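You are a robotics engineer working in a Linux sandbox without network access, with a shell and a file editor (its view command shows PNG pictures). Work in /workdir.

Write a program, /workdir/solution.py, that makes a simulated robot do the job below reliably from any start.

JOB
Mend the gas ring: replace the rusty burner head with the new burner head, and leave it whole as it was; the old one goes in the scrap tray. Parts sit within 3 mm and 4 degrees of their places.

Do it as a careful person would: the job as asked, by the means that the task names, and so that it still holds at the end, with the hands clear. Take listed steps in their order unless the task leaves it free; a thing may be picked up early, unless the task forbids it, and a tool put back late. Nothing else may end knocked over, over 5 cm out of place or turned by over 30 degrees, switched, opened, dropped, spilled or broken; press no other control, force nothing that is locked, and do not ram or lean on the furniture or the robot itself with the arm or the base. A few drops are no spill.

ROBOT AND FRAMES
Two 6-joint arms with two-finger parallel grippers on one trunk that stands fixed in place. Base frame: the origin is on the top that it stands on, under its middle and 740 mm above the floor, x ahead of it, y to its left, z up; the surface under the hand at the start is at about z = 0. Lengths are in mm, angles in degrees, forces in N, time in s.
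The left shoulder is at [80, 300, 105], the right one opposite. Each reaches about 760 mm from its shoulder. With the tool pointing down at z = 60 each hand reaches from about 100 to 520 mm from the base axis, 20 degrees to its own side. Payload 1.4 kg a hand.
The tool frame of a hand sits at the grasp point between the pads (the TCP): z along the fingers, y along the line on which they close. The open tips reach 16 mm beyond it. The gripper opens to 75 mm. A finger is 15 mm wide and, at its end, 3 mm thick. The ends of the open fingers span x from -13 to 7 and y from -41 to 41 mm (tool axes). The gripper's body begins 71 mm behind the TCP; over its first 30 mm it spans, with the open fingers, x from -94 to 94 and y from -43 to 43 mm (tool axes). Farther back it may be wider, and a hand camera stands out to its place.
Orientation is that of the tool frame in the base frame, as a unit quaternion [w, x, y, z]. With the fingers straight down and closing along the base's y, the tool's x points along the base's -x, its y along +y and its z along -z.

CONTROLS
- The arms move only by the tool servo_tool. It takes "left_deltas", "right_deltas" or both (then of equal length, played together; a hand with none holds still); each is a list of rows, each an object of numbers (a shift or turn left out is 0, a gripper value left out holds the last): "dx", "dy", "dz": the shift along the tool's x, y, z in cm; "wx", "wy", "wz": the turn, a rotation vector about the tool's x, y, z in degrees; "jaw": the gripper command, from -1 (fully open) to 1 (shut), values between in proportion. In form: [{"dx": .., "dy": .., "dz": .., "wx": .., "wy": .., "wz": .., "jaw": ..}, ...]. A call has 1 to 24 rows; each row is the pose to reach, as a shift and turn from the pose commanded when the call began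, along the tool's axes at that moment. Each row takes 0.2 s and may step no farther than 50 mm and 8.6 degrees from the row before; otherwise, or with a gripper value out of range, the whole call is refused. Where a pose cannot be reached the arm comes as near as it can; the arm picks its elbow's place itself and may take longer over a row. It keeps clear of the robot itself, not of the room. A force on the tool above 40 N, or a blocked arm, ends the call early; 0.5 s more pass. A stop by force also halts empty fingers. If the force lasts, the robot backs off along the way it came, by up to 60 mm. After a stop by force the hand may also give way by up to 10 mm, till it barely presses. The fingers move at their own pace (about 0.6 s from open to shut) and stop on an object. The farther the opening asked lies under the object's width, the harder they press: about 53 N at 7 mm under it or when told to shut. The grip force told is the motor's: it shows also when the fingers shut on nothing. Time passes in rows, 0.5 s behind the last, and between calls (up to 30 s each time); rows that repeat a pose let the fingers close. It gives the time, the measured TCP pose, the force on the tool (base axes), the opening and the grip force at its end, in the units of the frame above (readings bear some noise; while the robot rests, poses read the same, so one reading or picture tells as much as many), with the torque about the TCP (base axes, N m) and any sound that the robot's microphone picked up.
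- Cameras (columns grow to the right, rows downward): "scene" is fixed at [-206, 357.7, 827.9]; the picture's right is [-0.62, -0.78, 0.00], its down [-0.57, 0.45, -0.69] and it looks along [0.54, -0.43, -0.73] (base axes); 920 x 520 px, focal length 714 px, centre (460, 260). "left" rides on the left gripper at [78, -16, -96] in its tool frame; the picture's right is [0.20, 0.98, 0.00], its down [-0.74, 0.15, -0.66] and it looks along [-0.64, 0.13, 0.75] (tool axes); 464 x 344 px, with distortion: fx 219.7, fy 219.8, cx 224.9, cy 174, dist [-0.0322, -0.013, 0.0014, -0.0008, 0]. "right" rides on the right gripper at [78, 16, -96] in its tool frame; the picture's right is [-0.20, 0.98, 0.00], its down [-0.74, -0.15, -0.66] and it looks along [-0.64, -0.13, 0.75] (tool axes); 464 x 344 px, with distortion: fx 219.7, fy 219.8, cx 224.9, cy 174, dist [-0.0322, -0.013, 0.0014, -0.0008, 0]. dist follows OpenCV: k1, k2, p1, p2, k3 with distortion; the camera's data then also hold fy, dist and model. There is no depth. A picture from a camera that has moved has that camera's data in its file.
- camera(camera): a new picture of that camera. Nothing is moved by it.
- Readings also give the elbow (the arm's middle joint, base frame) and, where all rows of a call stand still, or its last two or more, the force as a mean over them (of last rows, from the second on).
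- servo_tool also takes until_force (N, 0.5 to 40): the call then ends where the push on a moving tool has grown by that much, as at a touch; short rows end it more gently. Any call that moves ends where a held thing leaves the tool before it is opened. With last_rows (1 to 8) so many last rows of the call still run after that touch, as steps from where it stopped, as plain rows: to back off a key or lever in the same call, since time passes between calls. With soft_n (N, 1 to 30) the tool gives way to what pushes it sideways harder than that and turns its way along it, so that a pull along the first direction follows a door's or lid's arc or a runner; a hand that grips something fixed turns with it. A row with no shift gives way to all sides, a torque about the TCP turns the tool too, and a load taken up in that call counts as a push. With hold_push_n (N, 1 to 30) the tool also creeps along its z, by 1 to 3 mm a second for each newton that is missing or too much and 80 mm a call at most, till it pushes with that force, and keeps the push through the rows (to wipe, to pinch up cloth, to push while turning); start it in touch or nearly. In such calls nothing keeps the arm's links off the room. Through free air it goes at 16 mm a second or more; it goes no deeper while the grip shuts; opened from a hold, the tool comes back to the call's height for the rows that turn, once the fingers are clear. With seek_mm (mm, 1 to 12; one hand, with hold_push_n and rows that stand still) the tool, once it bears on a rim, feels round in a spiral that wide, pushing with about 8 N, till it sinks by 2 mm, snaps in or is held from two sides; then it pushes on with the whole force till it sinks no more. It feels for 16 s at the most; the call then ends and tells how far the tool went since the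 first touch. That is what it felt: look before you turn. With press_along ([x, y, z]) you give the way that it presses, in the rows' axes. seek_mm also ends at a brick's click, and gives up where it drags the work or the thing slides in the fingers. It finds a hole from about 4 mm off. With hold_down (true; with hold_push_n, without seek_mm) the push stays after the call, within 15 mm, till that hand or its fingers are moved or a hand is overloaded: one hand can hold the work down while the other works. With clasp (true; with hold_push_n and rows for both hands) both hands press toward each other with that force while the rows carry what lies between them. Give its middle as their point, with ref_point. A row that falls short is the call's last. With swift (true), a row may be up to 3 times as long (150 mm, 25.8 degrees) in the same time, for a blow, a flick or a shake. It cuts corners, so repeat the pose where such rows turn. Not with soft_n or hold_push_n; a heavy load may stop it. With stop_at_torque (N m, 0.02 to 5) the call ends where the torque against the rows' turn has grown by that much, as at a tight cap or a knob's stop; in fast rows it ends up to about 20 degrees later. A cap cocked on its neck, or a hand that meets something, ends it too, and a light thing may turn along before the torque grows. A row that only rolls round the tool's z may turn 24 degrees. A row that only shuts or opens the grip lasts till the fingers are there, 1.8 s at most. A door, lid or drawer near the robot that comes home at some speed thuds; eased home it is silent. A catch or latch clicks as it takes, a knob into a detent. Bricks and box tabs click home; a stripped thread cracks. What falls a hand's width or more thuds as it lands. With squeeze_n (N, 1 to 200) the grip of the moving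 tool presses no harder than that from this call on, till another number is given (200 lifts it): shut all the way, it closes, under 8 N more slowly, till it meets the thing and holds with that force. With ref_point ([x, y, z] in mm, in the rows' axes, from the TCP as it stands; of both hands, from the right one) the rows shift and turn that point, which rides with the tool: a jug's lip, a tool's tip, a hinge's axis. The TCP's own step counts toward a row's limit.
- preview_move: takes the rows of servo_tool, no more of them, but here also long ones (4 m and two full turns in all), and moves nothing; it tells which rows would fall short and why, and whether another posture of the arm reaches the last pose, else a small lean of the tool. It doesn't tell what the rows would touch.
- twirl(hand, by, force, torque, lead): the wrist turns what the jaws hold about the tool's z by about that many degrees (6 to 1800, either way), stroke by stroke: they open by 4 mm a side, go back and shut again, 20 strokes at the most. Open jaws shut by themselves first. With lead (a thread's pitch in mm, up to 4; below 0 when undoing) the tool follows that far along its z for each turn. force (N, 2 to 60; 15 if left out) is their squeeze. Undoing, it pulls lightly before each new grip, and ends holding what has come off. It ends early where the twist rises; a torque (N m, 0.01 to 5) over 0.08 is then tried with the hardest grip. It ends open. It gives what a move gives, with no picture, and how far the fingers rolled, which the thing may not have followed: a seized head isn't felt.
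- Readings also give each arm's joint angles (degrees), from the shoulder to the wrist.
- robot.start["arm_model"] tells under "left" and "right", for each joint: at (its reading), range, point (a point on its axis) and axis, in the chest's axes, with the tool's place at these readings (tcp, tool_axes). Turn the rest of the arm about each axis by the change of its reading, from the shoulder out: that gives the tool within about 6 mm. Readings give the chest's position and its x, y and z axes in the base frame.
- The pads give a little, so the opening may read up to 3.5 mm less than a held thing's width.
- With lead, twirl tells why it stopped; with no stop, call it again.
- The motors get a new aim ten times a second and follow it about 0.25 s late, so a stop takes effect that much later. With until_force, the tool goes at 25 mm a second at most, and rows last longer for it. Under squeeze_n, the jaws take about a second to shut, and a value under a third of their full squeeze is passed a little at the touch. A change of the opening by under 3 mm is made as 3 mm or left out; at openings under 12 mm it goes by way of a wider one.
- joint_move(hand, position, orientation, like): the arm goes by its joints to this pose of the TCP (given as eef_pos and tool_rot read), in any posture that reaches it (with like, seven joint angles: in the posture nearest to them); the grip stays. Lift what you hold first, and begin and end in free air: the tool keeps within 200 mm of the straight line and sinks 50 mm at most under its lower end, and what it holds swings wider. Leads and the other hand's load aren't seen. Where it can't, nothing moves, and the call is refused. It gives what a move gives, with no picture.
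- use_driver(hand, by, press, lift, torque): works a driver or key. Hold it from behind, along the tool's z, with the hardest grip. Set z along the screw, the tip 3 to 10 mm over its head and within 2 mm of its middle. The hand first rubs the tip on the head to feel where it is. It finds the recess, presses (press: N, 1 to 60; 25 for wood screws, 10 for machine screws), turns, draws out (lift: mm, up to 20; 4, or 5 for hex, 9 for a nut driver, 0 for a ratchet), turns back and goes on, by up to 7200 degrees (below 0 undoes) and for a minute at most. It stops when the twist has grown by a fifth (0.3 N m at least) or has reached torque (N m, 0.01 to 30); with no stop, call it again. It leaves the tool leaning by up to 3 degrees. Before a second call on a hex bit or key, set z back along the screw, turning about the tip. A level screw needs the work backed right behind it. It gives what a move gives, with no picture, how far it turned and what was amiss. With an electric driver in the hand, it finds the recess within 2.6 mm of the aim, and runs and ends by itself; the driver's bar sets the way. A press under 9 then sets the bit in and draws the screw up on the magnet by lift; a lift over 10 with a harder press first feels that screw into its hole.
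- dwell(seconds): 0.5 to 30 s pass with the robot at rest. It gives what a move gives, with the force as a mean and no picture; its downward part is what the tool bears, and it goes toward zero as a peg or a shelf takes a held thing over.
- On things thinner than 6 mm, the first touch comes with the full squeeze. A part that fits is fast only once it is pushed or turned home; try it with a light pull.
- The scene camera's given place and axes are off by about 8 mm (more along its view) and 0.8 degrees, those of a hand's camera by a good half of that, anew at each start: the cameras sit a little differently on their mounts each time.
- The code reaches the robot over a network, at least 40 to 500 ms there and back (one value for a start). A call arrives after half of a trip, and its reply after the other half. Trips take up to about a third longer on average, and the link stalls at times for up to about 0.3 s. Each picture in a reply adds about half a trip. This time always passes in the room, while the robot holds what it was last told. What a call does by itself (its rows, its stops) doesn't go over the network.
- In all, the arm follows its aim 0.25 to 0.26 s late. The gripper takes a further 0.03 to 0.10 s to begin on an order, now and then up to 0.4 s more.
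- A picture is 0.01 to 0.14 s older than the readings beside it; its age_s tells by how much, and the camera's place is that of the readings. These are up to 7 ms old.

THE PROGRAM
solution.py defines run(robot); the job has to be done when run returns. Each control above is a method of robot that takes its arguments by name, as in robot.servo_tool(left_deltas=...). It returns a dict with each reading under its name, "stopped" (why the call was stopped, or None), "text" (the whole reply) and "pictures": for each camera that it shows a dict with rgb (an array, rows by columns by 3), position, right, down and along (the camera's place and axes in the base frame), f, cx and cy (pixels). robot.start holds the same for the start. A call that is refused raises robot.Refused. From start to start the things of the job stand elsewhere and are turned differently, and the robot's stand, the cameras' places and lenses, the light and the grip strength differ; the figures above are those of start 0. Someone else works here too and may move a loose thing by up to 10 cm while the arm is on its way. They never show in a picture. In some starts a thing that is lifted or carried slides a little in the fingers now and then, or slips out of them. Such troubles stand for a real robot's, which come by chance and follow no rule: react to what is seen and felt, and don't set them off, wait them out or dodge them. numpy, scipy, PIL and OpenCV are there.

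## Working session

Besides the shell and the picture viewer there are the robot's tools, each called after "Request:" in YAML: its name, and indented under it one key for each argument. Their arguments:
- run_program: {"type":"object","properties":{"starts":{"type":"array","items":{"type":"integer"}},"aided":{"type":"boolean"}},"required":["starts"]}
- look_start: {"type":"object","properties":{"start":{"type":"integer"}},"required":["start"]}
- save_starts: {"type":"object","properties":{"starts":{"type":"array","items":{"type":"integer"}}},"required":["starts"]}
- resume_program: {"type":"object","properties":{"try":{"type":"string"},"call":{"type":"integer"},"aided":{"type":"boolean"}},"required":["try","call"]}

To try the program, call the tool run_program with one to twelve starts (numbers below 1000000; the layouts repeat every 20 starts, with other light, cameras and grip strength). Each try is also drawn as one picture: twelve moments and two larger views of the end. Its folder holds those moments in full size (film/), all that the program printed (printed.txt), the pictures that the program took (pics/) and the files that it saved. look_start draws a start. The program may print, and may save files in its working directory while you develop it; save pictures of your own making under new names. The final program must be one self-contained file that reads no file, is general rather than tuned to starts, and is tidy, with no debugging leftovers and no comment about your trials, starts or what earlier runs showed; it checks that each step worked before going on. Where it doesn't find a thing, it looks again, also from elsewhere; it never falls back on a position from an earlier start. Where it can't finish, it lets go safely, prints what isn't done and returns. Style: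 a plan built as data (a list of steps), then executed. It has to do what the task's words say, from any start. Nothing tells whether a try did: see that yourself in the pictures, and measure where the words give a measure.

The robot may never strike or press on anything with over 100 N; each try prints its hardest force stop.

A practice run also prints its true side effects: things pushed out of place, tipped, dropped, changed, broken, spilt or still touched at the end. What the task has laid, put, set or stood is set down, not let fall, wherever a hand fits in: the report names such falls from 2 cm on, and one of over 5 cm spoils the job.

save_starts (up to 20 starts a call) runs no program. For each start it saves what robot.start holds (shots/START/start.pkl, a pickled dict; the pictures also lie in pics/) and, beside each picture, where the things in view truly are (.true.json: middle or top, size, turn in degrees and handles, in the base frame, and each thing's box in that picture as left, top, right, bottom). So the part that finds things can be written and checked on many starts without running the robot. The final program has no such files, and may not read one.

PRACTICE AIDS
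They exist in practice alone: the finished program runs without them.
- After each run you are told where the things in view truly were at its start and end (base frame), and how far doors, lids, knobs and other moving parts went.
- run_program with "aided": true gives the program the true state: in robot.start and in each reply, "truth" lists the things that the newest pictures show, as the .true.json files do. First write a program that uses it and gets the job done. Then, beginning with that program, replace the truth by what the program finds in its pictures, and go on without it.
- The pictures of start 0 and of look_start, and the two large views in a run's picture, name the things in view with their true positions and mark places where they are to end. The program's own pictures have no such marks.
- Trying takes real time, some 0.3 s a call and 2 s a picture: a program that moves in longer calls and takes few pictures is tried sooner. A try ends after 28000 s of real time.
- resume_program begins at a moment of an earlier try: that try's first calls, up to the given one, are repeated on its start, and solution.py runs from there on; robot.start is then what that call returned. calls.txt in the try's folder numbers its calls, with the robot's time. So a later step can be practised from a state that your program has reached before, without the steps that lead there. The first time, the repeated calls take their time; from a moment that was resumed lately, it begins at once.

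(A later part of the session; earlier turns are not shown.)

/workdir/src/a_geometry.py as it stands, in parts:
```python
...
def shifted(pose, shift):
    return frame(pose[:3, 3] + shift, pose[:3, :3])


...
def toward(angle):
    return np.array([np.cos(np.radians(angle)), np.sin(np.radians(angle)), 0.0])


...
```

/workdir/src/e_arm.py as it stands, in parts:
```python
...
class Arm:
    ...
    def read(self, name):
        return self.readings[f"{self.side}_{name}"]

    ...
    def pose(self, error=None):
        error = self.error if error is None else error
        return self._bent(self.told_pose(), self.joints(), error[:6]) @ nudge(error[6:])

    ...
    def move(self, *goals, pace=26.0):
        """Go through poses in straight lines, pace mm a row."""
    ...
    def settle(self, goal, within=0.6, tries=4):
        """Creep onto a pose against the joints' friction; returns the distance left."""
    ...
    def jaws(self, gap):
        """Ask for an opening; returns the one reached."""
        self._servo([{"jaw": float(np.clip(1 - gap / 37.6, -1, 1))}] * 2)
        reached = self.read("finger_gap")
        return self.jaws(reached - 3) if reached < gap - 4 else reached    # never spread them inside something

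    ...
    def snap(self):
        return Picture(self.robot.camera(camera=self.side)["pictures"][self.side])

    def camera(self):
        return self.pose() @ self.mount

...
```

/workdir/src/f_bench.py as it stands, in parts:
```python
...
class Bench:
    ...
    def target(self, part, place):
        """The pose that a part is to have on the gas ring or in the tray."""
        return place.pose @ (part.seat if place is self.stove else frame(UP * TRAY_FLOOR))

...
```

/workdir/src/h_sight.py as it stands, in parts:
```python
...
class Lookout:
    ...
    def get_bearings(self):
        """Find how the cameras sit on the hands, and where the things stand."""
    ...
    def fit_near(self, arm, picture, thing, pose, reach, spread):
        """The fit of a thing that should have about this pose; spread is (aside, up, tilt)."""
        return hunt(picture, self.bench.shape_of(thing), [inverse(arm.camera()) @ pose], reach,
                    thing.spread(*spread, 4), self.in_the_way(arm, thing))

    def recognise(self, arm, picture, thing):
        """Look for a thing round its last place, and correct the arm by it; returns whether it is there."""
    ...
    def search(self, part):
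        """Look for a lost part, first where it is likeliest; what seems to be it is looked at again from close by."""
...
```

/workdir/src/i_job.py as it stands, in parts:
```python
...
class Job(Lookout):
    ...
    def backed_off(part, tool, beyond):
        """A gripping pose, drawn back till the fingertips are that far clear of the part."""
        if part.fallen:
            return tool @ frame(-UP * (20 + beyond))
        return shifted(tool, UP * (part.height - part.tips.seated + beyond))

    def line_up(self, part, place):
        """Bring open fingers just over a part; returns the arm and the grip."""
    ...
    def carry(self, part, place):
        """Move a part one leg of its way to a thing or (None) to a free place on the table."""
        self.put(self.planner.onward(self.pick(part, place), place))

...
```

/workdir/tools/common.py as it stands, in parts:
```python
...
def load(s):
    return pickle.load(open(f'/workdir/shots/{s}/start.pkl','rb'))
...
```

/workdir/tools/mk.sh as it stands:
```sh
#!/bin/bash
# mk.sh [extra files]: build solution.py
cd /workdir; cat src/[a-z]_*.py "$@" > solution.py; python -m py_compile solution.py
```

Request:
run_program:
  starts: [80,81,82,83,84,85,86,87,88,89,90,91]

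```text
start 80: the program ran to its end; ended at 385 s after 270 calls; force stops 0; side effects: none; picture: runs/021_start80/film.png
truly, at the start (base frame, mm): gas ring middle [327.0, 173.0, 39.0], turned -85.0 degrees; new burner head middle [158.0, -84.0, 17.0], turned -86.0 degrees; flame ring middle [315.0, 172.0, 94.0], turned -85.0 degrees; burner cap middle [315.0, 172.0, 99.0], turned -85.0 degrees; pan support middle [315.0, 172.0, 93.0], turned -85.0 degrees; rusty burner head middle [315.0, 172.0, 79.0], turned -85.0 degrees; scrap tray top [378.0, -206.0, 4.0], turned 93.0 degrees; scrap tray middle [378.0, -206.0, 16.0], turned 93.0 degrees; gas ring knob middle [203.0, 103.0, 34.0], turned to 0.0 degrees (shut 0.0, open 90.0); leaflet middle [615.0, 8.0, 133.0], turned -85.0 degrees
truly, at the end (base frame, mm): gas ring middle [327.0, 173.0, 39.0], turned -85.0 degrees; new burner head middle [315.0, 173.0, 79.0], turned 10.0 degrees; flame ring middle [314.0, 172.0, 94.0], turned -89.0 degrees; burner cap middle [314.0, 173.0, 99.0], turned -83.0 degrees; pan support middle [316.0, 172.0, 93.0], turned -85.0 degrees; rusty burner head middle [378.0, -208.0, 21.0], turned 178.0 degrees; scrap tray top [378.0, -206.0, 4.0], turned 93.0 degrees; scrap tray middle [378.0, -206.0, 16.0], turned 93.0 degrees; gas ring knob middle [203.0, 103.0, 34.0], turned to 0.0 degrees (shut 0.0, open 90.0)
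truly, parts that move: gas ring knob turns from 0 (shut) to 90 (open) degrees: 0 at the start, 0 to 0 on the way, 0 at the end

start 81: the program ran to its end; ended at 345 s after 242 calls; force stops 0; side effects: none; picture: runs/021_start81/film.png
truly, at the start (base frame, mm): gas ring middle [336.0, 72.0, 39.0], turned -60.0 degrees; new burner head middle [267.0, -199.0, 17.0], turned 33.0 degrees; flame ring middle [326.0, 66.0, 94.0], turned -60.0 degrees; burner cap middle [326.0, 66.0, 99.0], turned -60.0 degrees; pan support middle [326.0, 66.0, 93.0], turned -60.0 degrees; rusty burner head middle [326.0, 66.0, 79.0], turned -60.0 degrees; scrap tray top [450.0, -299.0, 4.0], turned -117.0 degrees; scrap tray middle [450.0, -299.0, 16.0], turned -117.0 degrees; leaflet middle [632.0, 132.0, 133.0], turned -88.0 degrees; gas ring knob middle [254.0, -45.0, 34.0], turned to 0.0 degrees (shut 0.0, open 90.0)
truly, at the end (base frame, mm): gas ring middle [336.0, 72.0, 39.0], turned -60.0 degrees; new burner head middle [326.0, 67.0, 79.0], turned 61.0 degrees; flame ring middle [326.0, 67.0, 94.0], turned -53.0 degrees; burner cap middle [325.0, 67.0, 99.0], turned -60.0 degrees; pan support middle [325.0, 67.0, 93.0], turned -60.0 degrees; rusty burner head middle [451.0, -299.0, 21.0], turned -113.0 degrees; scrap tray top [450.0, -299.0, 4.0], turned -117.0 degrees; scrap tray middle [450.0, -299.0, 16.0], turned -117.0 degrees; gas ring knob middle [254.0, -45.0, 34.0], turned to 0.0 degrees (shut 0.0, open 90.0); leaflet middle [632.0, 132.0, 133.0], turned -88.0 degrees
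truly, parts that move: gas ring knob turns from 0 (shut) to 90 (open) degrees: 0 at the start, 0 to 0 on the way, 0 at the end
Trouble: the left arm was stopped: stopped in row 4 (left hand): the held thing left the tool; the commanded pose is now the measured one.

start 82: the program ran to its end; ended at 651 s after 331 calls; force stops 0; side effects: none; picture: runs/021_start82/film.png
truly, at the start (base frame, mm): gas ring middle [356.0, 109.0, 39.0], turned -102.0 degrees; new burner head middle [392.0, -127.0, 17.0], turned -145.0 degrees; flame ring middle [344.0, 112.0, 94.0], turned -102.0 degrees; burner cap middle [344.0, 112.0, 99.0], turned -102.0 degrees; pan support middle [344.0, 112.0, 93.0], turned -102.0 degrees; rusty burner head middle [344.0, 112.0, 79.0], turned -102.0 degrees; scrap tray top [332.0, -348.0, 4.0], turned -57.0 degrees; scrap tray middle [332.0, -348.0, 16.0], turned -57.0 degrees; gas ring knob middle [217.0, 76.0, 34.0], turned to 0.0 degrees (shut 0.0, open 90.0); leaflet middle [637.0, 88.0, 133.0], turned -89.0 degrees
truly, at the end (base frame, mm): gas ring middle [356.0, 109.0, 39.0], turned -102.0 degrees; new burner head middle [344.0, 111.0, 79.0], turned -69.0 degrees; flame ring middle [344.0, 111.0, 94.0], turned -111.0 degrees; burner cap middle [344.0, 111.0, 99.0], turned -102.0 degrees; pan support middle [346.0, 110.0, 93.0], turned -101.0 degrees; rusty burner head middle [330.0, -343.0, 21.0], turned 74.0 degrees; scrap tray top [332.0, -348.0, 4.0], turned -57.0 degrees; scrap tray middle [332.0, -348.0, 16.0], turned -57.0 degrees; gas ring knob middle [217.0, 76.0, 34.0], turned to 0.0 degrees (shut 0.0, open 90.0)
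truly, parts that move: gas ring knob turns from 0 (shut) to 90 (open) degrees: 0 at the start, 0 to 0 on the way, 0 at the end
Trouble: the right arm was stopped: stopped in row 6 (right hand): the held thing left the tool; the commanded pose is now the measured one.
Trouble: the right arm was stopped: stopped in row 9 (right hand): the held thing left the tool; the commanded pose is now the measured one.

start 83: the program ran to its end; ended at 320 s after 225 calls; force stops 0; side effects: none; picture: runs/021_start83/film.png
truly, at the start (base frame, mm): gas ring middle [254.0, 80.0, 39.0], turned -123.0 degrees; new burner head middle [320.0, -236.0, 17.0], turned 112.0 degrees; flame ring middle [244.0, 87.0, 94.0], turned -123.0 degrees; burner cap middle [244.0, 87.0, 99.0], turned -123.0 degrees; pan support middle [244.0, 87.0, 93.0], turned -123.0 degrees; rusty burner head middle [244.0, 87.0, 79.0], turned -123.0 degrees; scrap tray top [239.0, -415.0, 4.0], turned -91.0 degrees; scrap tray middle [239.0, -415.0, 16.0], turned -91.0 degrees; leaflet middle [537.0, -48.0, 133.0], turned -91.0 degrees; gas ring knob middle [112.0, 100.0, 34.0], turned to 0.0 degrees (shut 0.0, open 90.0)
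truly, at the end (base frame, mm): gas ring middle [254.0, 80.0, 39.0], turned -123.0 degrees; new burner head middle [244.0, 87.0, 79.0], turned 171.0 degrees; flame ring middle [244.0, 88.0, 94.0], turned -123.0 degrees; burner cap middle [244.0, 87.0, 99.0], turned -126.0 degrees; pan support middle [244.0, 87.0, 93.0], turned -123.0 degrees; rusty burner head middle [240.0, -416.0, 21.0], turned 175.0 degrees; scrap tray top [239.0, -415.0, 4.0], turned -91.0 degrees; scrap tray middle [239.0, -415.0, 16.0], turned -91.0 degrees; gas ring knob middle [112.0, 100.0, 34.0], turned to 0.0 degrees (shut 0.0, open 90.0); leaflet middle [537.0, -48.0, 133.0], turned -91.0 degrees
truly, parts that move: gas ring knob turns from 0 (shut) to 90 (open) degrees: 0 at the start, 0 to 0 on the way, 0 at the end

start 84: the program ran to its end; ended at 399 s after 268 calls; force stops 0; side effects: none; picture: runs/021_start84/film.png
truly, at the start (base frame, mm): gas ring middle [324.0, 206.0, 39.0], turned -79.0 degrees; new burner head middle [137.0, -149.0, 17.0], turned -128.0 degrees; flame ring middle [313.0, 204.0, 94.0], turned -79.0 degrees; burner cap middle [313.0, 204.0, 99.0], turned -79.0 degrees; pan support middle [313.0, 204.0, 93.0], turned -79.0 degrees; rusty burner head middle [313.0, 204.0, 79.0], turned -79.0 degrees; scrap tray top [412.0, -192.0, 4.0], turned -84.0 degrees; scrap tray middle [412.0, -192.0, 16.0], turned -84.0 degrees; leaflet middle [591.0, 139.0, 133.0], turned -87.0 degrees; gas ring knob middle [208.0, 122.0, 34.0], turned to 0.0 degrees (shut 0.0, open 90.0)
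truly, at the end (base frame, mm): gas ring middle [324.0, 206.0, 39.0], turned -79.0 degrees; new burner head middle [312.0, 204.0, 79.0], turned -27.0 degrees; flame ring middle [313.0, 204.0, 94.0], turned -73.0 degrees; burner cap middle [313.0, 204.0, 99.0], turned -78.0 degrees; pan support middle [315.0, 203.0, 93.0], turned -79.0 degrees; rusty burner head middle [413.0, -194.0, 21.0], turned 168.0 degrees; scrap tray top [412.0, -192.0, 4.0], turned -84.0 degrees; scrap tray middle [412.0, -192.0, 16.0], turned -84.0 degrees; gas ring knob middle [208.0, 122.0, 34.0], turned to 0.0 degrees (shut 0.0, open 90.0); leaflet middle [591.0, 139.0, 133.0], turned -87.0 degrees
truly, parts that move: gas ring knob turns from 0 (shut) to 90 (open) degrees: 0 at the start, 0 to 0 on the way, 0 at the end

start 85: the program ran to its end; ended at 365 s after 255 calls; force stops 0; side effects: none; picture: runs/021_start85/film.png
truly, at the start (base frame, mm): gas ring middle [286.0, 94.0, 39.0], turned -116.0 degrees; new burner head middle [381.0, -155.0, 17.0], turned 86.0 degrees; flame ring middle [275.0, 100.0, 94.0], turned -116.0 degrees; burner cap middle [275.0, 100.0, 99.0], turned -116.0 degrees; pan support middle [275.0, 100.0, 93.0], turned -116.0 degrees; rusty burner head middle [275.0, 100.0, 79.0], turned -116.0 degrees; scrap tray top [421.0, -341.0, 4.0], turned -89.0 degrees; scrap tray middle [421.0, -341.0, 16.0], turned -89.0 degrees; gas ring knob middle [143.0, 97.0, 34.0], turned to 0.0 degrees (shut 0.0, open 90.0); leaflet middle [582.0, 11.0, 133.0], turned -95.0 degrees
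truly, at the end (base frame, mm): gas ring middle [286.0, 94.0, 39.0], turned -116.0 degrees; new burner head middle [276.0, 100.0, 79.0], turned 125.0 degrees; flame ring middle [275.0, 99.0, 94.0], turned -123.0 degrees; burner cap middle [275.0, 99.0, 99.0], turned -115.0 degrees; pan support middle [276.0, 99.0, 93.0], turned -116.0 degrees; rusty burner head middle [424.0, -342.0, 21.0], turned 172.0 degrees; scrap tray top [421.0, -341.0, 4.0], turned -89.0 degrees; scrap tray middle [421.0, -341.0, 16.0], turned -89.0 degrees; gas ring knob middle [143.0, 97.0, 34.0], turned to 0.0 degrees (shut 0.0, open 90.0)
truly, parts that move: gas ring knob turns from 0 (shut) to 90 (open) degrees: 0 at the start, 0 to 0 on the way, 0 at the end

start 86: the program ran to its end; ended at 444 s after 264 calls; force stops 0; side effects: none; picture: runs/021_start86/film.png
truly, at the start (base frame, mm): gas ring middle [323.0, 127.0, 39.0], turned -93.0 degrees; new burner head middle [242.0, -69.0, 17.0], turned 32.0 degrees; flame ring middle [311.0, 128.0, 94.0], turned -93.0 degrees; burner cap middle [311.0, 128.0, 99.0], turned -93.0 degrees; pan support middle [311.0, 128.0, 93.0], turned -93.0 degrees; rusty burner head middle [311.0, 128.0, 79.0], turned -93.0 degrees; scrap tray top [435.0, -235.0, 4.0], turned -108.0 degrees; scrap tray middle [435.0, -235.0, 16.0], turned -108.0 degrees; leaflet middle [628.0, 90.0, 133.0], turned -90.0 degrees; gas ring knob middle [190.0, 74.0, 34.0], turned to 0.0 degrees (shut 0.0, open 90.0)
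truly, at the end (base frame, mm): gas ring middle [323.0, 127.0, 39.0], turned -93.0 degrees; new burner head middle [312.0, 127.0, 79.0], turned 124.0 degrees; flame ring middle [311.0, 128.0, 94.0], turned -88.0 degrees; burner cap middle [311.0, 127.0, 99.0], turned -92.0 degrees; pan support middle [312.0, 126.0, 93.0], turned -93.0 degrees; rusty burner head middle [438.0, -238.0, 21.0], turned -140.0 degrees; scrap tray top [435.0, -235.0, 4.0], turned -108.0 degrees; scrap tray middle [435.0, -235.0, 16.0], turned -108.0 degrees; gas ring knob middle [190.0, 74.0, 34.0], turned to 0.0 degrees (shut 0.0, open 90.0); tube lid middle [292.0, -750.0, 15.0], turned 90.0 degrees; bamboo tube middle [382.0, -760.0, 35.0], turned -120.0 degrees; leaflet middle [628.0, 90.0, 133.0], turned -90.0 degrees
truly, parts that move: gas ring knob turns from 0 (shut) to 90 (open) degrees: 0 at the start, 0 to 0 on the way, 0 at the end
Trouble: the left arm was stopped: stopped in row 7 (left hand): the held thing left the tool; the commanded pose is now the measured one.

start 87: the program ran to its end; ended at 371 s after 238 calls; force stops 0; side effects: none; picture: runs/021_start87/film.png
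truly, at the start (base frame, mm): gas ring middle [306.0, 121.0, 39.0], turned -123.0 degrees; new burner head middle [244.0, -164.0, 17.0], turned 121.0 degrees; flame ring middle [296.0, 128.0, 94.0], turned -123.0 degrees; burner cap middle [296.0, 128.0, 99.0], turned -123.0 degrees; pan support middle [296.0, 128.0, 93.0], turned -123.0 degrees; rusty burner head middle [296.0, 128.0, 79.0], turned -123.0 degrees; scrap tray top [423.0, -245.0, 4.0], turned -113.0 degrees; scrap tray middle [423.0, -245.0, 16.0], turned -113.0 degrees; gas ring knob middle [165.0, 142.0, 34.0], turned to 0.0 degrees (shut 0.0, open 90.0); leaflet middle [632.0, 70.0, 133.0], turned -89.0 degrees
truly, at the end (base frame, mm): gas ring middle [306.0, 121.0, 39.0], turned -123.0 degrees; new burner head middle [297.0, 128.0, 79.0], turned -180.0 degrees; flame ring middle [296.0, 128.0, 94.0], turned -130.0 degrees; burner cap middle [296.0, 127.0, 99.0], turned -123.0 degrees; pan support middle [296.0, 127.0, 93.0], turned -123.0 degrees; rusty burner head middle [424.0, -245.0, 21.0], turned -177.0 degrees; scrap tray top [423.0, -245.0, 4.0], turned -113.0 degrees; scrap tray middle [423.0, -245.0, 16.0], turned -113.0 degrees; gas ring knob middle [165.0, 142.0, 34.0], turned to 0.0 degrees (shut 0.0, open 90.0)
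truly, parts that move: gas ring knob turns from 0 (shut) to 90 (open) degrees: 0 at the start, 0 to 0 on the way, 0 at the end

start 88: the program ran to its end; ended at 426 s after 238 calls; force stops 0; side effects: none; picture: runs/021_start88/film.png
truly, at the start (base frame, mm): gas ring middle [264.0, 9.0, 39.0], turned -47.0 degrees; new burner head middle [470.0, -277.0, 17.0], turned -75.0 degrees; flame ring middle [255.0, 1.0, 94.0], turned -47.0 degrees; burner cap middle [255.0, 1.0, 99.0], turned -47.0 degrees; pan support middle [255.0, 1.0, 93.0], turned -47.0 degrees; rusty burner head middle [255.0, 1.0, 79.0], turned -47.0 degrees; scrap tray top [520.0, -412.0, 4.0], turned -88.0 degrees; scrap tray middle [520.0, -412.0, 16.0], turned -88.0 degrees; gas ring knob middle [209.0, -123.0, 34.0], turned to 0.0 degrees (shut 0.0, open 90.0); leaflet middle [589.0, 74.0, 133.0], turned -84.0 degrees
truly, at the end (base frame, mm): gas ring middle [264.0, 9.0, 39.0], turned -47.0 degrees; new burner head middle [255.0, 1.0, 79.0], turned 57.0 degrees; flame ring middle [256.0, 0.0, 94.0], turned -15.0 degrees; burner cap middle [256.0, 0.0, 99.0], turned -40.0 degrees; pan support middle [255.0, 0.0, 93.0], turned -47.0 degrees; rusty burner head middle [519.0, -414.0, 21.0], turned -119.0 degrees; scrap tray top [520.0, -412.0, 4.0], turned -88.0 degrees; scrap tray middle [520.0, -412.0, 16.0], turned -88.0 degrees; gas ring knob middle [209.0, -123.0, 34.0], turned to 0.0 degrees (shut 0.0, open 90.0); leaflet middle [589.0, 74.0, 133.0], turned -84.0 degrees
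truly, parts that move: gas ring knob turns from 0 (shut) to 90 (open) degrees: 0 at the start, 0 to 0 on the way, 0 at the end
Trouble: the right arm was stopped: stopped in row 17 (right hand): the held thing left the tool; the commanded pose is now the measured one.

start 89: the program ran to its end; ended at 355 s after 234 calls; force stops 0; side effects: none; picture: runs/021_start89/film.png
truly, at the start (base frame, mm): gas ring middle [264.0, 97.0, 39.0], turned -107.0 degrees; new burner head middle [343.0, -162.0, 17.0], turned 147.0 degrees; flame ring middle [252.0, 100.0, 94.0], turned -107.0 degrees; burner cap middle [252.0, 100.0, 99.0], turned -107.0 degrees; pan support middle [252.0, 100.0, 93.0], turned -107.0 degrees; rusty burner head middle [252.0, 100.0, 79.0], turned -107.0 degrees; scrap tray top [373.0, -311.0, 4.0], turned -92.0 degrees; scrap tray middle [373.0, -311.0, 16.0], turned -92.0 degrees; gas ring knob middle [122.0, 76.0, 34.0], turned to 0.0 degrees (shut 0.0, open 90.0); leaflet middle [608.0, 0.0, 133.0], turned -85.0 degrees
truly, at the end (base frame, mm): gas ring middle [264.0, 97.0, 39.0], turned -107.0 degrees; new burner head middle [253.0, 101.0, 79.0], turned -141.0 degrees; flame ring middle [254.0, 100.0, 94.0], turned -110.0 degrees; burner cap middle [253.0, 101.0, 99.0], turned -106.0 degrees; pan support middle [253.0, 98.0, 93.0], turned -107.0 degrees; rusty burner head middle [375.0, -312.0, 21.0], turned -177.0 degrees; scrap tray top [373.0, -311.0, 4.0], turned -92.0 degrees; scrap tray middle [373.0, -311.0, 16.0], turned -92.0 degrees; gas ring knob middle [122.0, 76.0, 34.0], turned to 0.0 degrees (shut 0.0, open 90.0)
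truly, parts that move: gas ring knob turns from 0 (shut) to 90 (open) degrees: 0 at the start, 0 to 0 on the way, 0 at the end

start 90: the program ran to its end; ended at 344 s after 252 calls; force stops 0; side effects: none; picture: runs/021_start90/film.png
truly, at the start (base frame, mm): gas ring middle [381.0, 97.0, 39.0], turned -88.0 degrees; new burner head middle [136.0, 3.0, 17.0], turned 54.0 degrees; flame ring middle [369.0, 97.0, 94.0], turned -88.0 degrees; burner cap middle [369.0, 97.0, 99.0], turned -88.0 degrees; pan support middle [369.0, 97.0, 93.0], turned -88.0 degrees; rusty burner head middle [369.0, 97.0, 79.0], turned -88.0 degrees; scrap tray top [416.0, -308.0, 4.0], turned 82.0 degrees; scrap tray middle [416.0, -308.0, 16.0], turned 82.0 degrees; gas ring knob middle [253.0, 32.0, 34.0], turned to 0.0 degrees (shut 0.0, open 90.0); leaflet middle [630.0, 34.0, 133.0], turned -88.0 degrees
truly, at the end (base frame, mm): gas ring middle [381.0, 97.0, 39.0], turned -88.0 degrees; new burner head middle [369.0, 97.0, 79.0], turned 147.0 degrees; flame ring middle [369.0, 96.0, 94.0], turned -81.0 degrees; burner cap middle [369.0, 96.0, 99.0], turned -89.0 degrees; pan support middle [368.0, 95.0, 93.0], turned -87.0 degrees; rusty burner head middle [417.0, -309.0, 21.0], turned -166.0 degrees; scrap tray top [416.0, -308.0, 4.0], turned 82.0 degrees; scrap tray middle [416.0, -308.0, 16.0], turned 82.0 degrees; gas ring knob middle [253.0, 32.0, 34.0], turned to 0.0 degrees (shut 0.0, open 90.0)
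truly, parts that move: gas ring knob turns from 0 (shut) to 90 (open) degrees: 0 at the start, 0 to 0 on the way, 0 at the end

start 91: the program ran to its end; ended at 319 s after 240 calls; force stops 0; side effects: none; picture: runs/021_start91/film.png
truly, at the start (base frame, mm): gas ring middle [297.0, 107.0, 39.0], turned -31.0 degrees; new burner head middle [161.0, -125.0, 17.0], turned -87.0 degrees; flame ring middle [291.0, 97.0, 94.0], turned -31.0 degrees; burner cap middle [291.0, 97.0, 99.0], turned -31.0 degrees; pan support middle [291.0, 97.0, 93.0], turned -31.0 degrees; rusty burner head middle [291.0, 97.0, 79.0], turned -31.0 degrees; scrap tray top [434.0, -329.0, 4.0], turned -104.0 degrees; scrap tray middle [434.0, -329.0, 16.0], turned -104.0 degrees; gas ring knob middle [282.0, -35.0, 34.0], turned to 0.0 degrees (shut 0.0, open 90.0); leaflet middle [608.0, -2.0, 133.0], turned -81.0 degrees
truly, at the end (base frame, mm): gas ring middle [297.0, 107.0, 39.0], turned -31.0 degrees; new burner head middle [291.0, 97.0, 79.0], turned -72.0 degrees; flame ring middle [291.0, 96.0, 94.0], turned -37.0 degrees; burner cap middle [291.0, 97.0, 99.0], turned -29.0 degrees; pan support middle [290.0, 96.0, 93.0], turned -31.0 degrees; rusty burner head middle [436.0, -331.0, 21.0], turned -96.0 degrees; scrap tray top [434.0, -329.0, 4.0], turned -104.0 degrees; scrap tray middle [434.0, -329.0, 16.0], turned -104.0 degrees; gas ring knob middle [282.0, -35.0, 34.0], turned to 0.0 degrees (shut 0.0, open 90.0)
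truly, parts that move: gas ring knob turns from 0 (shut) to 90 (open) degrees: 0 at the start, 0 to 0 on the way, 0 at the end
```

```bash
cd /workdir; ls runs/021_start82 | head -20; cat tools/aimstat.py; for s in 82 84 86 89 90; do echo == $s; tail -32 runs/021_start$s/log.txt | grep -E "recognise|measure_load|lower|judge|settle|jaws" | cut -c1-230 | tail -14; done
```

```text
calls.txt
film
film.png
fits.pkl
log.pkl
log.txt
pics
printed.txt
snaps.pkl
solution.py
import re,sys,glob,numpy as np
for f in sorted(sum((glob.glob(f'/workdir/runs/{p}*/log.txt') for p in sys.argv[1:]),[])):
    out=[]; cur=None
    for l in open(f):
        m=re.search(r'\] pick (.*) gas ring => (\w+)',l)
        if m: cur=[m[1].replace('burner ','')[:3],m[2][0].upper(),0]
        if cur and 'recognise' in l and 'gas ring' in l: cur[2]+=1
        m=re.search(r'\] lower \w+ \[\s*([-\d.]+)\s+([-\d.]+).* => ([-\d.]+)',l)
        if cur and m:
            r=np.hypot(float(m[1])-60,float(m[2])-(300 if cur[1]=='L' else -300)); out.append(f'{cur[0]} {cur[1]}{r:.0f} n{cur[2]} {float(m[3]):.1f}'); cur=None
        if cur and 'FAILURE' in l: out.append(f'{cur[0]} {cur[1]} n{cur[2]} FAIL'); cur=None
    print(f.split('/')[-2],' | '.join(out))
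== 82
[310 t613] jaws 0 => 4.70 at [348.9 368.7  58.5] F[-0.4, -0.9, 1.8] gap 4.7
[312 t614] measure_load left  => None Fit(0.91 n244 w124) [382.3 379.6   9.2] yaw151.8 tilt2.2 held [-33.5   0.3  64.1] gap 4.7 
[315 t620] measure_load left  => None Fit(0.82 n243 w95) [354.6 119.7 102.5] yaw78.5 tilt3.5 held [-30.7   0.2  65.9] gap 4.7 
[315 t620] recognise left  gas ring => True Fit(0.70 n443 w80) [355.4 112.8  -0. ] yaw78.0 tilt0.0 resid [ 0.4  0.7  0.4  0.6 -0.2 -0.3] 
[319 t625] settle [331.5 149.  136.4] yaw123.4 tilt168.4 => 0.59 
[320 t625] measure_load left  => None Fit(0.78 n245 w81) [355.8 112.6  77.9] yaw77.9 tilt0.2 held [-30.7   0.2  65.9] gap 4.7 
[320 t625] recognise left  gas ring => True Fit(0.64 n377 w106) [357.1 114.1  -0. ] yaw78.1 tilt0.0 resid [ 0.1  0.5  0.2  0.4 -0.  -0.2] 
[323 t634] lower left [357.1 114.1  62. ] yaw78.1 tilt0.0 => 1.49 at [333.5 150.4 121.5] F[-1.1, 1.2, -2.1] gap 4.7
[324 t635] jaws 10.70 => 10.80 at [334.8 149.5 121.8] F[-0.4, -0.4, -0.5] gap 10.8
[326 t637] settle [333.8 150.9 129.6] yaw123.4 tilt167.3 3 => 2.17 
[327 t638] jaws 26 => 25.60 at [333.8 150.5 131.6] F[-0.7, -0.2, 0.0] gap 25.6
[329 t642] jaws 70 => 70.20 at [334.5 150.2 163.6] F[-0.2, 0.8, -0.2] gap 70.2
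[330 t642] recognise left  gas ring => True Fit(0.62 n460 w59) [355.2 114.7  -0. ] yaw77.7 tilt0.0 resid [-0.   0.3  0.1  0.1  0.1 -0.3] 
[330 t642] judge pan support => None seated [-0.9 -1.7 -0.4  0.4  0.1  0.4] tilt 0 
== 84
[247 t369] jaws 0 => 4.70 at [236.3 418.7  60.9] F[0.4, 0.4, 1.3] gap 4.7
[249 t370] measure_load left  => None Fit(0.93 n245 w142) [263.8 438.8  11.1] yaw170.8 tilt1.8 held [-32.2   0.4  65.7] gap 4.7 
[252 t377] measure_load left  => None Fit(0.87 n238 w128) [319.8 207.3 115.5] yaw100.9 tilt1.4 held [-32.2   0.4  65.7] gap 4.7 
[252 t377] recognise left  gas ring => True Fit(0.85 n501 w75) [319.9 203.    0. ] yaw101.0 tilt0.0 resid [-0.2  0.1 -0.3  0.2  0.2 -0.1] 
[256 t382] settle [285.5 225.9 138.4] yaw146.3 tilt171.7 => 0.64 
[257 t382] measure_load left  => None Fit(0.85 n241 w115) [319.8 203.2  78.6] yaw101.1 tilt0.0 held [-32.2   0.4  65.7] gap 4.7 
[257 t382] recognise left  gas ring => True Fit(0.77 n418 w69) [320.6 204.3   0. ] yaw101.1 tilt0.0 resid [-0.1  0.1 -0.   0.1  0.2 -0.1] 
[260 t387] lower left [320.6 204.3  62. ] yaw101.1 tilt0.0 => 0.47 at [287.4 227.5 123. ] F[-0.7, -0.2, -2.4] gap 4.7
[261 t388] jaws 10.70 => 10.80 at [287.6 227.5 123. ] F[-0.1, 0.2, -0.5] gap 10.8
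[263 t390] settle [286.6 228.2 130.9] yaw146.4 tilt171.7 3 => 1.46 
[264 t391] jaws 26 => 25.70 at [286.9 227.6 132.1] F[0.6, 0.8, 0.2] gap 25.7
[266 t394] jaws 70 => 69.80 at [287.2 228.1 164.9] F[-0.2, 0.0, 0.3] gap 69.8
[267 t394] recognise left  gas ring => True Fit(0.78 n516 w78) [320.7 204.1  -0. ] yaw100.7 tilt0.0 resid [-0.   0.1 -0.1  0.2  0.  -0.1] 
[267 t394] judge pan support => None seated [-0.1 -1.3  0.4 -0.   0.   0. ] tilt 0 
== 86
[243 t413] jaws 0 => 4.60 at [324.1 388.6  58. ] F[-0.4, 0.2, 0.7] gap 4.6
[245 t415] measure_load left  => None Fit(0.93 n246 w137) [358.5 405.5  11. ] yaw160.1 tilt1.7 held [-34.4   0.1  63. ] gap 4.6 
[248 t420] measure_load left  => None Fit(0.90 n239 w121) [308.6 133.6 114.3] yaw88.8 tilt1.5 held [-34.4   0.1  63. ] gap 4.6 
[248 t420] recognise left  gas ring => True Fit(0.82 n484 w86) [306.7 129.1   0. ] yaw88.5 tilt0.0 resid [-0.1 -0.1  0.  -0.1  0.1  0. ] 
[252 t426] settle [277.3 160.4 135.5] yaw133.3 tilt171.8 => 0.63 
[253 t426] measure_load left  => None Fit(0.91 n240 w119) [307.  128.6  78.6] yaw88.7 tilt0.2 held [-34.4   0.1  63. ] gap 4.6 
[253 t426] recognise left  gas ring => True Fit(0.77 n387 w86) [306.9 130.4   0. ] yaw88.7 tilt0.0 resid [-0.1 -0.1  0.2 -0.1  0.2 -0.1] 
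[256 t431] lower left [306.9 130.4  62. ] yaw88.7 tilt0.0 => 1.18 at [277.6 160.3 120.6] F[1.1, 0.0, 0.9] gap 4.6
[257 t432] jaws 10.60 => 10.70 at [278.9 159.4 120.3] F[0.5, -0.1, 0.5] gap 10.7
[259 t434] settle [278.1 160.2 128.2] yaw133.6 tilt171.2 3 => 2.60 
[260 t435] jaws 26 => 25.60 at [279.2 159.2 130.4] F[-0.2, -0.4, 0.6] gap 25.6
[262 t439] jaws 70 => 70.10 at [278.5 160.1 161.8] F[0.2, -1.0, 0.2] gap 70.1
[263 t439] recognise left  gas ring => True Fit(0.79 n468 w59) [307.3 130.1  -0. ] yaw88.6 tilt0.0 resid [-0.  -0.  -0.3  0.1 -0.   0. ] 
[263 t439] judge pan support => None seated [-1.2 -0.6  0.3  0.2 -0.2  0.3] tilt 0 
== 89
[213 t324] jaws 0 => 4.80 at [344.  327.7  59.6] F[-0.3, 0.0, 0.3] gap 4.8
[215 t326] measure_load left  => None Fit(0.94 n246 w125) [377.4 334.1   9.3] yaw144.1 tilt2.3 held [-33.2   0.3  64.9] gap 4.8 
[218 t331] measure_load left  => None Fit(0.92 n239 w129) [257.1 100.7 114. ] yaw71.0 tilt1.5 held [-33.2   0.3  64.9] gap 4.8 
[218 t331] recognise left  gas ring => True Fit(0.81 n474 w77) [255.6  94.1   0. ] yaw70.7 tilt0.0 resid [-0.1  0.4  0.3  0.4  0.3 -0.1] 
[222 t337] settle [236.9 132.  137.3] yaw116.2 tilt171.6 => 0.90 
[223 t337] measure_load left  => None Fit(0.93 n241 w123) [256.1  93.4  77.5] yaw70.8 tilt0.2 held [-33.2   0.3  64.9] gap 4.8 
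[223 t337] recognise left  gas ring => True Fit(0.78 n380 w90) [256.1  94.2   0. ] yaw71.0 tilt0.0 resid [-0.1  0.1  0.2  0.2  0.2 -0.1] 
[226 t341] lower left [256.1  94.2  62. ] yaw71.0 tilt0.0 => 1.09 at [236.9 132.1 122.5] F[0.4, 0.5, 0.6] gap 4.8
[227 t343] jaws 10.80 => 10.80 at [238.  131.3 123.1] F[0.2, -0.4, 0.1] gap 10.8
[229 t345] settle [237.4 132.4 131. ] yaw116.5 tilt171.1 3 => 1.19 
[230 t346] jaws 26 => 25.80 at [237.8 131.6 131.9] F[0.7, 0.9, -0.3] gap 25.8
[232 t350] jaws 70 => 69.60 at [237.4 133.4 164. ] F[0.7, 0.1, -0.1] gap 69.6
[233 t350] recognise left  gas ring => True Fit(0.74 n475 w79) [257.   94.9   0. ] yaw70.6 tilt0.0 resid [-0.1  0.3 -0.   0.4  0.1 -0.1] 
[233 t350] judge pan support => None seated [-0.7  0.2  0.7 -0.1 -0.1 -0.3] tilt 0 
== 90
[232 t318] jaws 0 => 4.80 at [332.8 360.9  60.3] F[-0.3, 0.1, 0.0] gap 4.8
[234 t319] measure_load left  => None Fit(0.92 n244 w105) [363.6 368.2   9.2] yaw149.2 tilt2.4 held [-31.6  -0.2  65.3] gap 4.8 
[237 t324] measure_load left  => None Fit(0.89 n240 w99) [373.2 102.3 104.9] yaw91.5 tilt1.0 held [-31.6  -0.2  65.3] gap 4.8 
[237 t324] recognise left  gas ring => True Fit(0.85 n455 w94) [370.1  96.9  -0. ] yaw90.6 tilt0.0 resid [ 0.1  0.5  0.5  0.3  0.1 -0.2] 
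[241 t329] settle [341.  125.7 137.9] yaw135.7 tilt171.5 => 0.80 
[242 t329] measure_load left  => None Fit(0.87 n242 w103) [370.1  96.1  78.3] yaw90.6 tilt0.3 held [-31.6  -0.2  65.3] gap 4.8 
[242 t329] recognise left  gas ring => True Fit(0.78 n388 w83) [370.6  97.2  -0. ] yaw90.6 tilt0.0 resid [-0.1  0.1  0.3  0.   0.2 -0.1] 
[245 t333] lower left [370.6  97.2  62. ] yaw90.6 tilt0.0 => 1.03 at [341.7 125.8 122.9] F[0.6, 0.7, -1.4] gap 4.8
[246 t334] jaws 10.80 => 10.60 at [343.5 124.7 125. ] F[-0.6, 0.2, 0.0] gap 10.6
[247 t335] settle [342.6 125.5 132.9] yaw135.9 tilt171.1 3 => 2.58 
[248 t336] jaws 26 => 25.80 at [344.4 124.3 135. ] F[0.1, 0.0, 0.3] gap 25.8
[250 t339] jaws 70 => 70.30 at [343.8 125.4 168.1] F[-0.3, 0.1, 0.1] gap 70.3
[251 t339] recognise left  gas ring => True Fit(0.79 n485 w62) [371.7  98.4  -0. ] yaw90.6 tilt0.0 resid [ 0.   0.3 -0.1  0.3 -0.  -0.1] 
[251 t339] judge pan support => None seated [-1.3  0.6  0.3  0.2  0.3  0.2] tilt 0 
```

View /workdir/runs/021_start82/film.png

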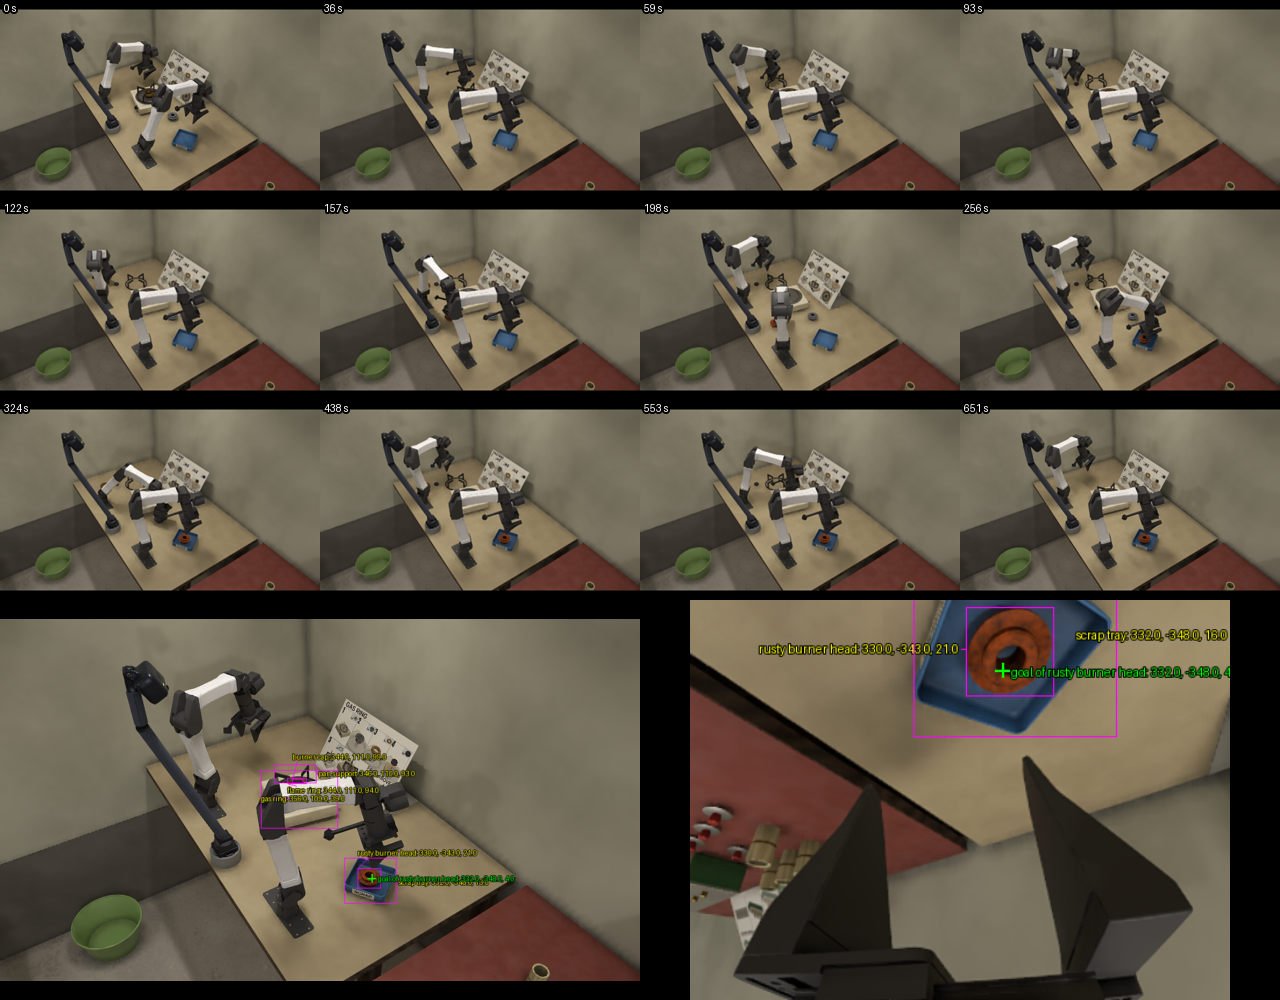

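```bash
cd /workdir; python - <<'E'
import glob,re,numpy as np
np.set_printoptions(precision=1,suppress=True,linewidth=200)
R={}
for f in sorted(glob.glob('runs/01[6-9]*/log.txt')+glob.glob('runs/02*/log.txt')):
    last={}
    for l in open(f):
        m=re.search(r'\] judge (.*?) => None seated \[(.*?)\]',l)
        if m: last[m[1]]=np.array(m[2].split(),float)
    for k,v in last.items(): R.setdefault(k,[]).append((f.split('/')[1],v))
for k,v in R.items():
    A=np.array([x[1] for x in v]); d=np.hypot(A[:,0],A[:,1])
    print(k,len(A),'mean',A.mean(0),'sd',A.std(0),'\n   dist sorted top',np.sort(d)[::-1][:14],'median',np.median(d).round(2))
A=R['pan support']; print([(n[-2:],float(v[5])) for n,v in A if abs(v[5])>0.7])
E
for s in 018_start55 017_start55 020_start75; do [ -d runs/$s ] && grep -E "judge pan" runs/$s/log.txt; done; ls shots | head -30 | tr '\n' ' '; python - <<'E'
import json,glob
for f in sorted(glob.glob('/workdir/shots/*/pics/*scene.true.json'),key=lambda f:int(f.split('/')[3])):
    t=json.load(open(f)); t=t if isinstance(t,list) else t.get('things',t)
    d={x['name']:x for x in t if 'centre' in x}
    if 'pan support' in d and 'gas ring' in d: print(f.split('/')[3], d['pan support']['centre'], d['pan support']['yaw'], d['gas ring']['yaw'], d.get('burner cap',{}).get('centre'), d['pan support'].get('tilt'))
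E
```

```text
new burner head 53 mean [-0.2  0.   1.1 -0.1  0.   0. ] sd [0.5 0.6 0.3 0.2 0.2 0. ] 
   dist sorted top [1.8 1.8 1.7 1.3 1.3 1.2 1.2 1.1 1.1 1.1 1.  1.  1.  1. ] median 0.7
flame ring 53 mean [-0.1  0.2  0.9 -0.1  0.2  0. ] sd [0.8 0.6 0.2 0.2 0.3 0. ] 
   dist sorted top [2.  1.8 1.8 1.4 1.4 1.4 1.4 1.3 1.3 1.2 1.2 1.2 1.1 1.1] median 0.85
burner cap 53 mean [-0.1  0.   1.5 -1.1  0.4  0. ] sd [0.6 0.6 0.8 2.  1.6 0. ] 
   dist sorted top [1.8 1.6 1.4 1.4 1.4 1.4 1.3 1.3 1.2 1.2 1.2 1.1 1.1 1. ] median 0.82
pan support 53 mean [-0.2 -0.2  0.3  0.  -0.   0. ] sd [0.7 0.7 0.3 0.2 0.2 0.3] 
   dist sorted top [2.  1.9 1.8 1.6 1.6 1.5 1.4 1.4 1.4 1.4 1.3 1.3 1.3 1.3] median 1.0
rusty burner head 1 mean [-0.4  0.3  0.6  0.   0.5  0. ] sd [0. 0. 0. 0. 0. 0.] 
   dist sorted top [0.5] median 0.5
[]
[33 t78] judge pan support => None standing [293.1  -4.2  31. ] tilt 1 
[274 t424] judge pan support => None seated [-0.2 -0.8  0.7  0.   0.3  0. ] tilt 0 
[35 t87] judge pan support => None standing [293.1 -16.6  31. ] tilt 1 
[291 t424] judge pan support => None seated [-1.  -1.2  0.3 -0.1 -0.2 -0.2] tilt 0 
0 1 10 11 12 13 14 15 16 17 18 19 2 3 4 5 6 7 8 9 0 [315.0, 172.0, 93.0] -85.0 -85.0 [315.0, 172.0, 99.0] 0
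1 [326.0, 66.0, 93.0] -60.0 -60.0 [326.0, 66.0, 99.0] 0
2 [344.0, 112.0, 93.0] -102.0 -102.0 [344.0, 112.0, 99.0] 0
3 [244.0, 87.0, 93.0] -123.0 -123.0 [244.0, 87.0, 99.0] 0
4 [313.0, 204.0, 93.0] -79.0 -79.0 [313.0, 204.0, 99.0] 0
5 [275.0, 100.0, 93.0] -116.0 -116.0 [275.0, 100.0, 99.0] 0
6 [311.0, 128.0, 93.0] -93.0 -93.0 [311.0, 128.0, 99.0] 0
7 [296.0, 128.0, 93.0] -123.0 -123.0 [296.0, 128.0, 99.0] 0
8 [255.0, 1.0, 93.0] -47.0 -47.0 [255.0, 1.0, 99.0] 0
9 [252.0, 100.0, 93.0] -107.0 -107.0 [252.0, 100.0, 99.0] 0
10 [369.0, 97.0, 93.0] -88.0 -88.0 [369.0, 97.0, 99.0] 0
11 [291.0, 97.0, 93.0] -31.0 -31.0 [291.0, 97.0, 99.0] 0
12 [303.0, 219.0, 93.0] -113.0 -113.0 [303.0, 219.0, 99.0] 0
13 [309.0, 109.0, 93.0] -76.0 -76.0 [309.0, 109.0, 99.0] 0
14 [303.0, 89.0, 93.0] -68.0 -68.0 [303.0, 89.0, 99.0] 0
15 [269.0, 257.0, 93.0] -70.0 -73.0 [268.0, 258.0, 99.0] 0
16 [278.0, 99.0, 93.0] -51.0 -51.0 [278.0, 99.0, 99.0] 0
17 [297.0, 111.0, 93.0] -113.0 -113.0 [297.0, 111.0, 99.0] 0
18 [236.0, 21.0, 93.0] -110.0 -110.0 [236.0, 21.0, 99.0] 0
19 [288.0, 167.0, 93.0] -98.0 -98.0 [288.0, 167.0, 99.0] 0
```

```bash
cd /workdir; cat > exp/play.py <<'E'


def execute(job):
    job.get_bearings(); b=job.bench
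    for name in ('pan support','burner cap','flame ring','rusty burner head'):
        part=b.things[name]
        for ang in (0,135,250):
            try:
                arm,grip=job.line_up(part,None)
                goal=part.pose@grip; arm.move(goal,pace=4); arm.settle(goal,1.6,3); arm.jaws(0)
                p0=arm.pose()
                arm.move(shifted(p0,toward(ang)*9),pace=1.5)
                moved=arm.pose()[:3,3]-p0[:3,3]; F=arm.read('force')
                arm.move(arm.pose(),pace=2)
                arm.jaws(arm.read('finger_gap')+8); arm.jaws(part.opening)
                arm.move(job.backed_off(part,arm.pose(),15),pace=8); arm.jaws(70)
                pic=arm.snap(); job.recognise(arm,pic,b.stove)
                fit=job.fit_near(arm,pic,part,b.target(part,b.stove),8,(4,2,2.5))
                d=(arm.camera()@fit.pose)[:3,3]-b.target(part,b.stove)[:3,3]
                T={t['name']:t['centre'] for t in REC[0].truth if 'centre' in t}
                print(name[:5],ang,'hand',moved,'F',F,'seen',d,'true',T.get(name),T.get('gas ring'))
            except Failure as e: print(e)
        if name!='rusty burner head': job.carry(part,None)
    return []
E
tools/mk.sh exp/dbg.py exp/play.py
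```

```text
(no output)
```

Request:
run_program:
  starts: [0]
  aided: true

```text
start 0: the program ran to its end; ended at 49 s after 20 calls; force stops 0; side effects: none; picture: runs/022_start0/film.png
truly, at the start (base frame, mm): gas ring middle [327.0, 173.0, 39.0], turned -85.0 degrees; new burner head middle [158.0, -84.0, 17.0], turned -86.0 degrees; flame ring middle [315.0, 172.0, 94.0], turned -85.0 degrees; burner cap middle [315.0, 172.0, 99.0], turned -85.0 degrees; pan support middle [315.0, 172.0, 93.0], turned -85.0 degrees; rusty burner head middle [315.0, 172.0, 79.0], turned -85.0 degrees; scrap tray top [378.0, -206.0, 4.0], turned 93.0 degrees; scrap tray middle [378.0, -206.0, 16.0], turned 93.0 degrees; gas ring knob middle [203.0, 103.0, 34.0], turned to 0.0 degrees (shut 0.0, open 90.0); leaflet middle [615.0, 8.0, 133.0], turned -85.0 degrees
truly, at the end (base frame, mm): gas ring middle [327.0, 173.0, 39.0], turned -85.0 degrees; new burner head middle [158.0, -84.0, 17.0], turned -86.0 degrees; flame ring middle [315.0, 172.0, 94.0], turned -85.0 degrees; burner cap middle [315.0, 172.0, 99.0], turned -85.0 degrees; pan support middle [318.0, 173.0, 93.0], turned -85.0 degrees; rusty burner head middle [315.0, 172.0, 79.0], turned -85.0 degrees; scrap tray top [378.0, -206.0, 4.0], turned 93.0 degrees; gas ring knob middle [203.0, 103.0, 34.0], turned to 0.0 degrees (shut 0.0, open 90.0); scrap tray middle [378.0, -206.0, 16.0], turned 93.0 degrees; leaflet middle [615.0, 8.0, 133.0], turned -85.0 degrees
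truly, parts that move: gas ring knob turns from 0 (shut) to 90 (open) degrees: 0 at the start, 0 to 0 on the way, 0 at the end
cute(job)
  File "solution.py", line 1904, in execute
    fit=job.fit_near(arm,pic,part,b.target(part,b.stove),8,(4,2,2.5))
  File "solution.py", line 1836, in g
    if name!='fit_near' or CTX[-1] in('check','confirm'): say(name,*map(_fmt,a[:1] if name in('judge','confirm') else a),'=>',_fmt(r),after(self,*a) if after else '')
                           ~~~^^^^
IndexError: list index out of range
```

```bash
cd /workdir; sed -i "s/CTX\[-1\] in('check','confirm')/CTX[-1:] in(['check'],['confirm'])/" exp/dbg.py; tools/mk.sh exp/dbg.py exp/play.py
```

```text
(no output)
```

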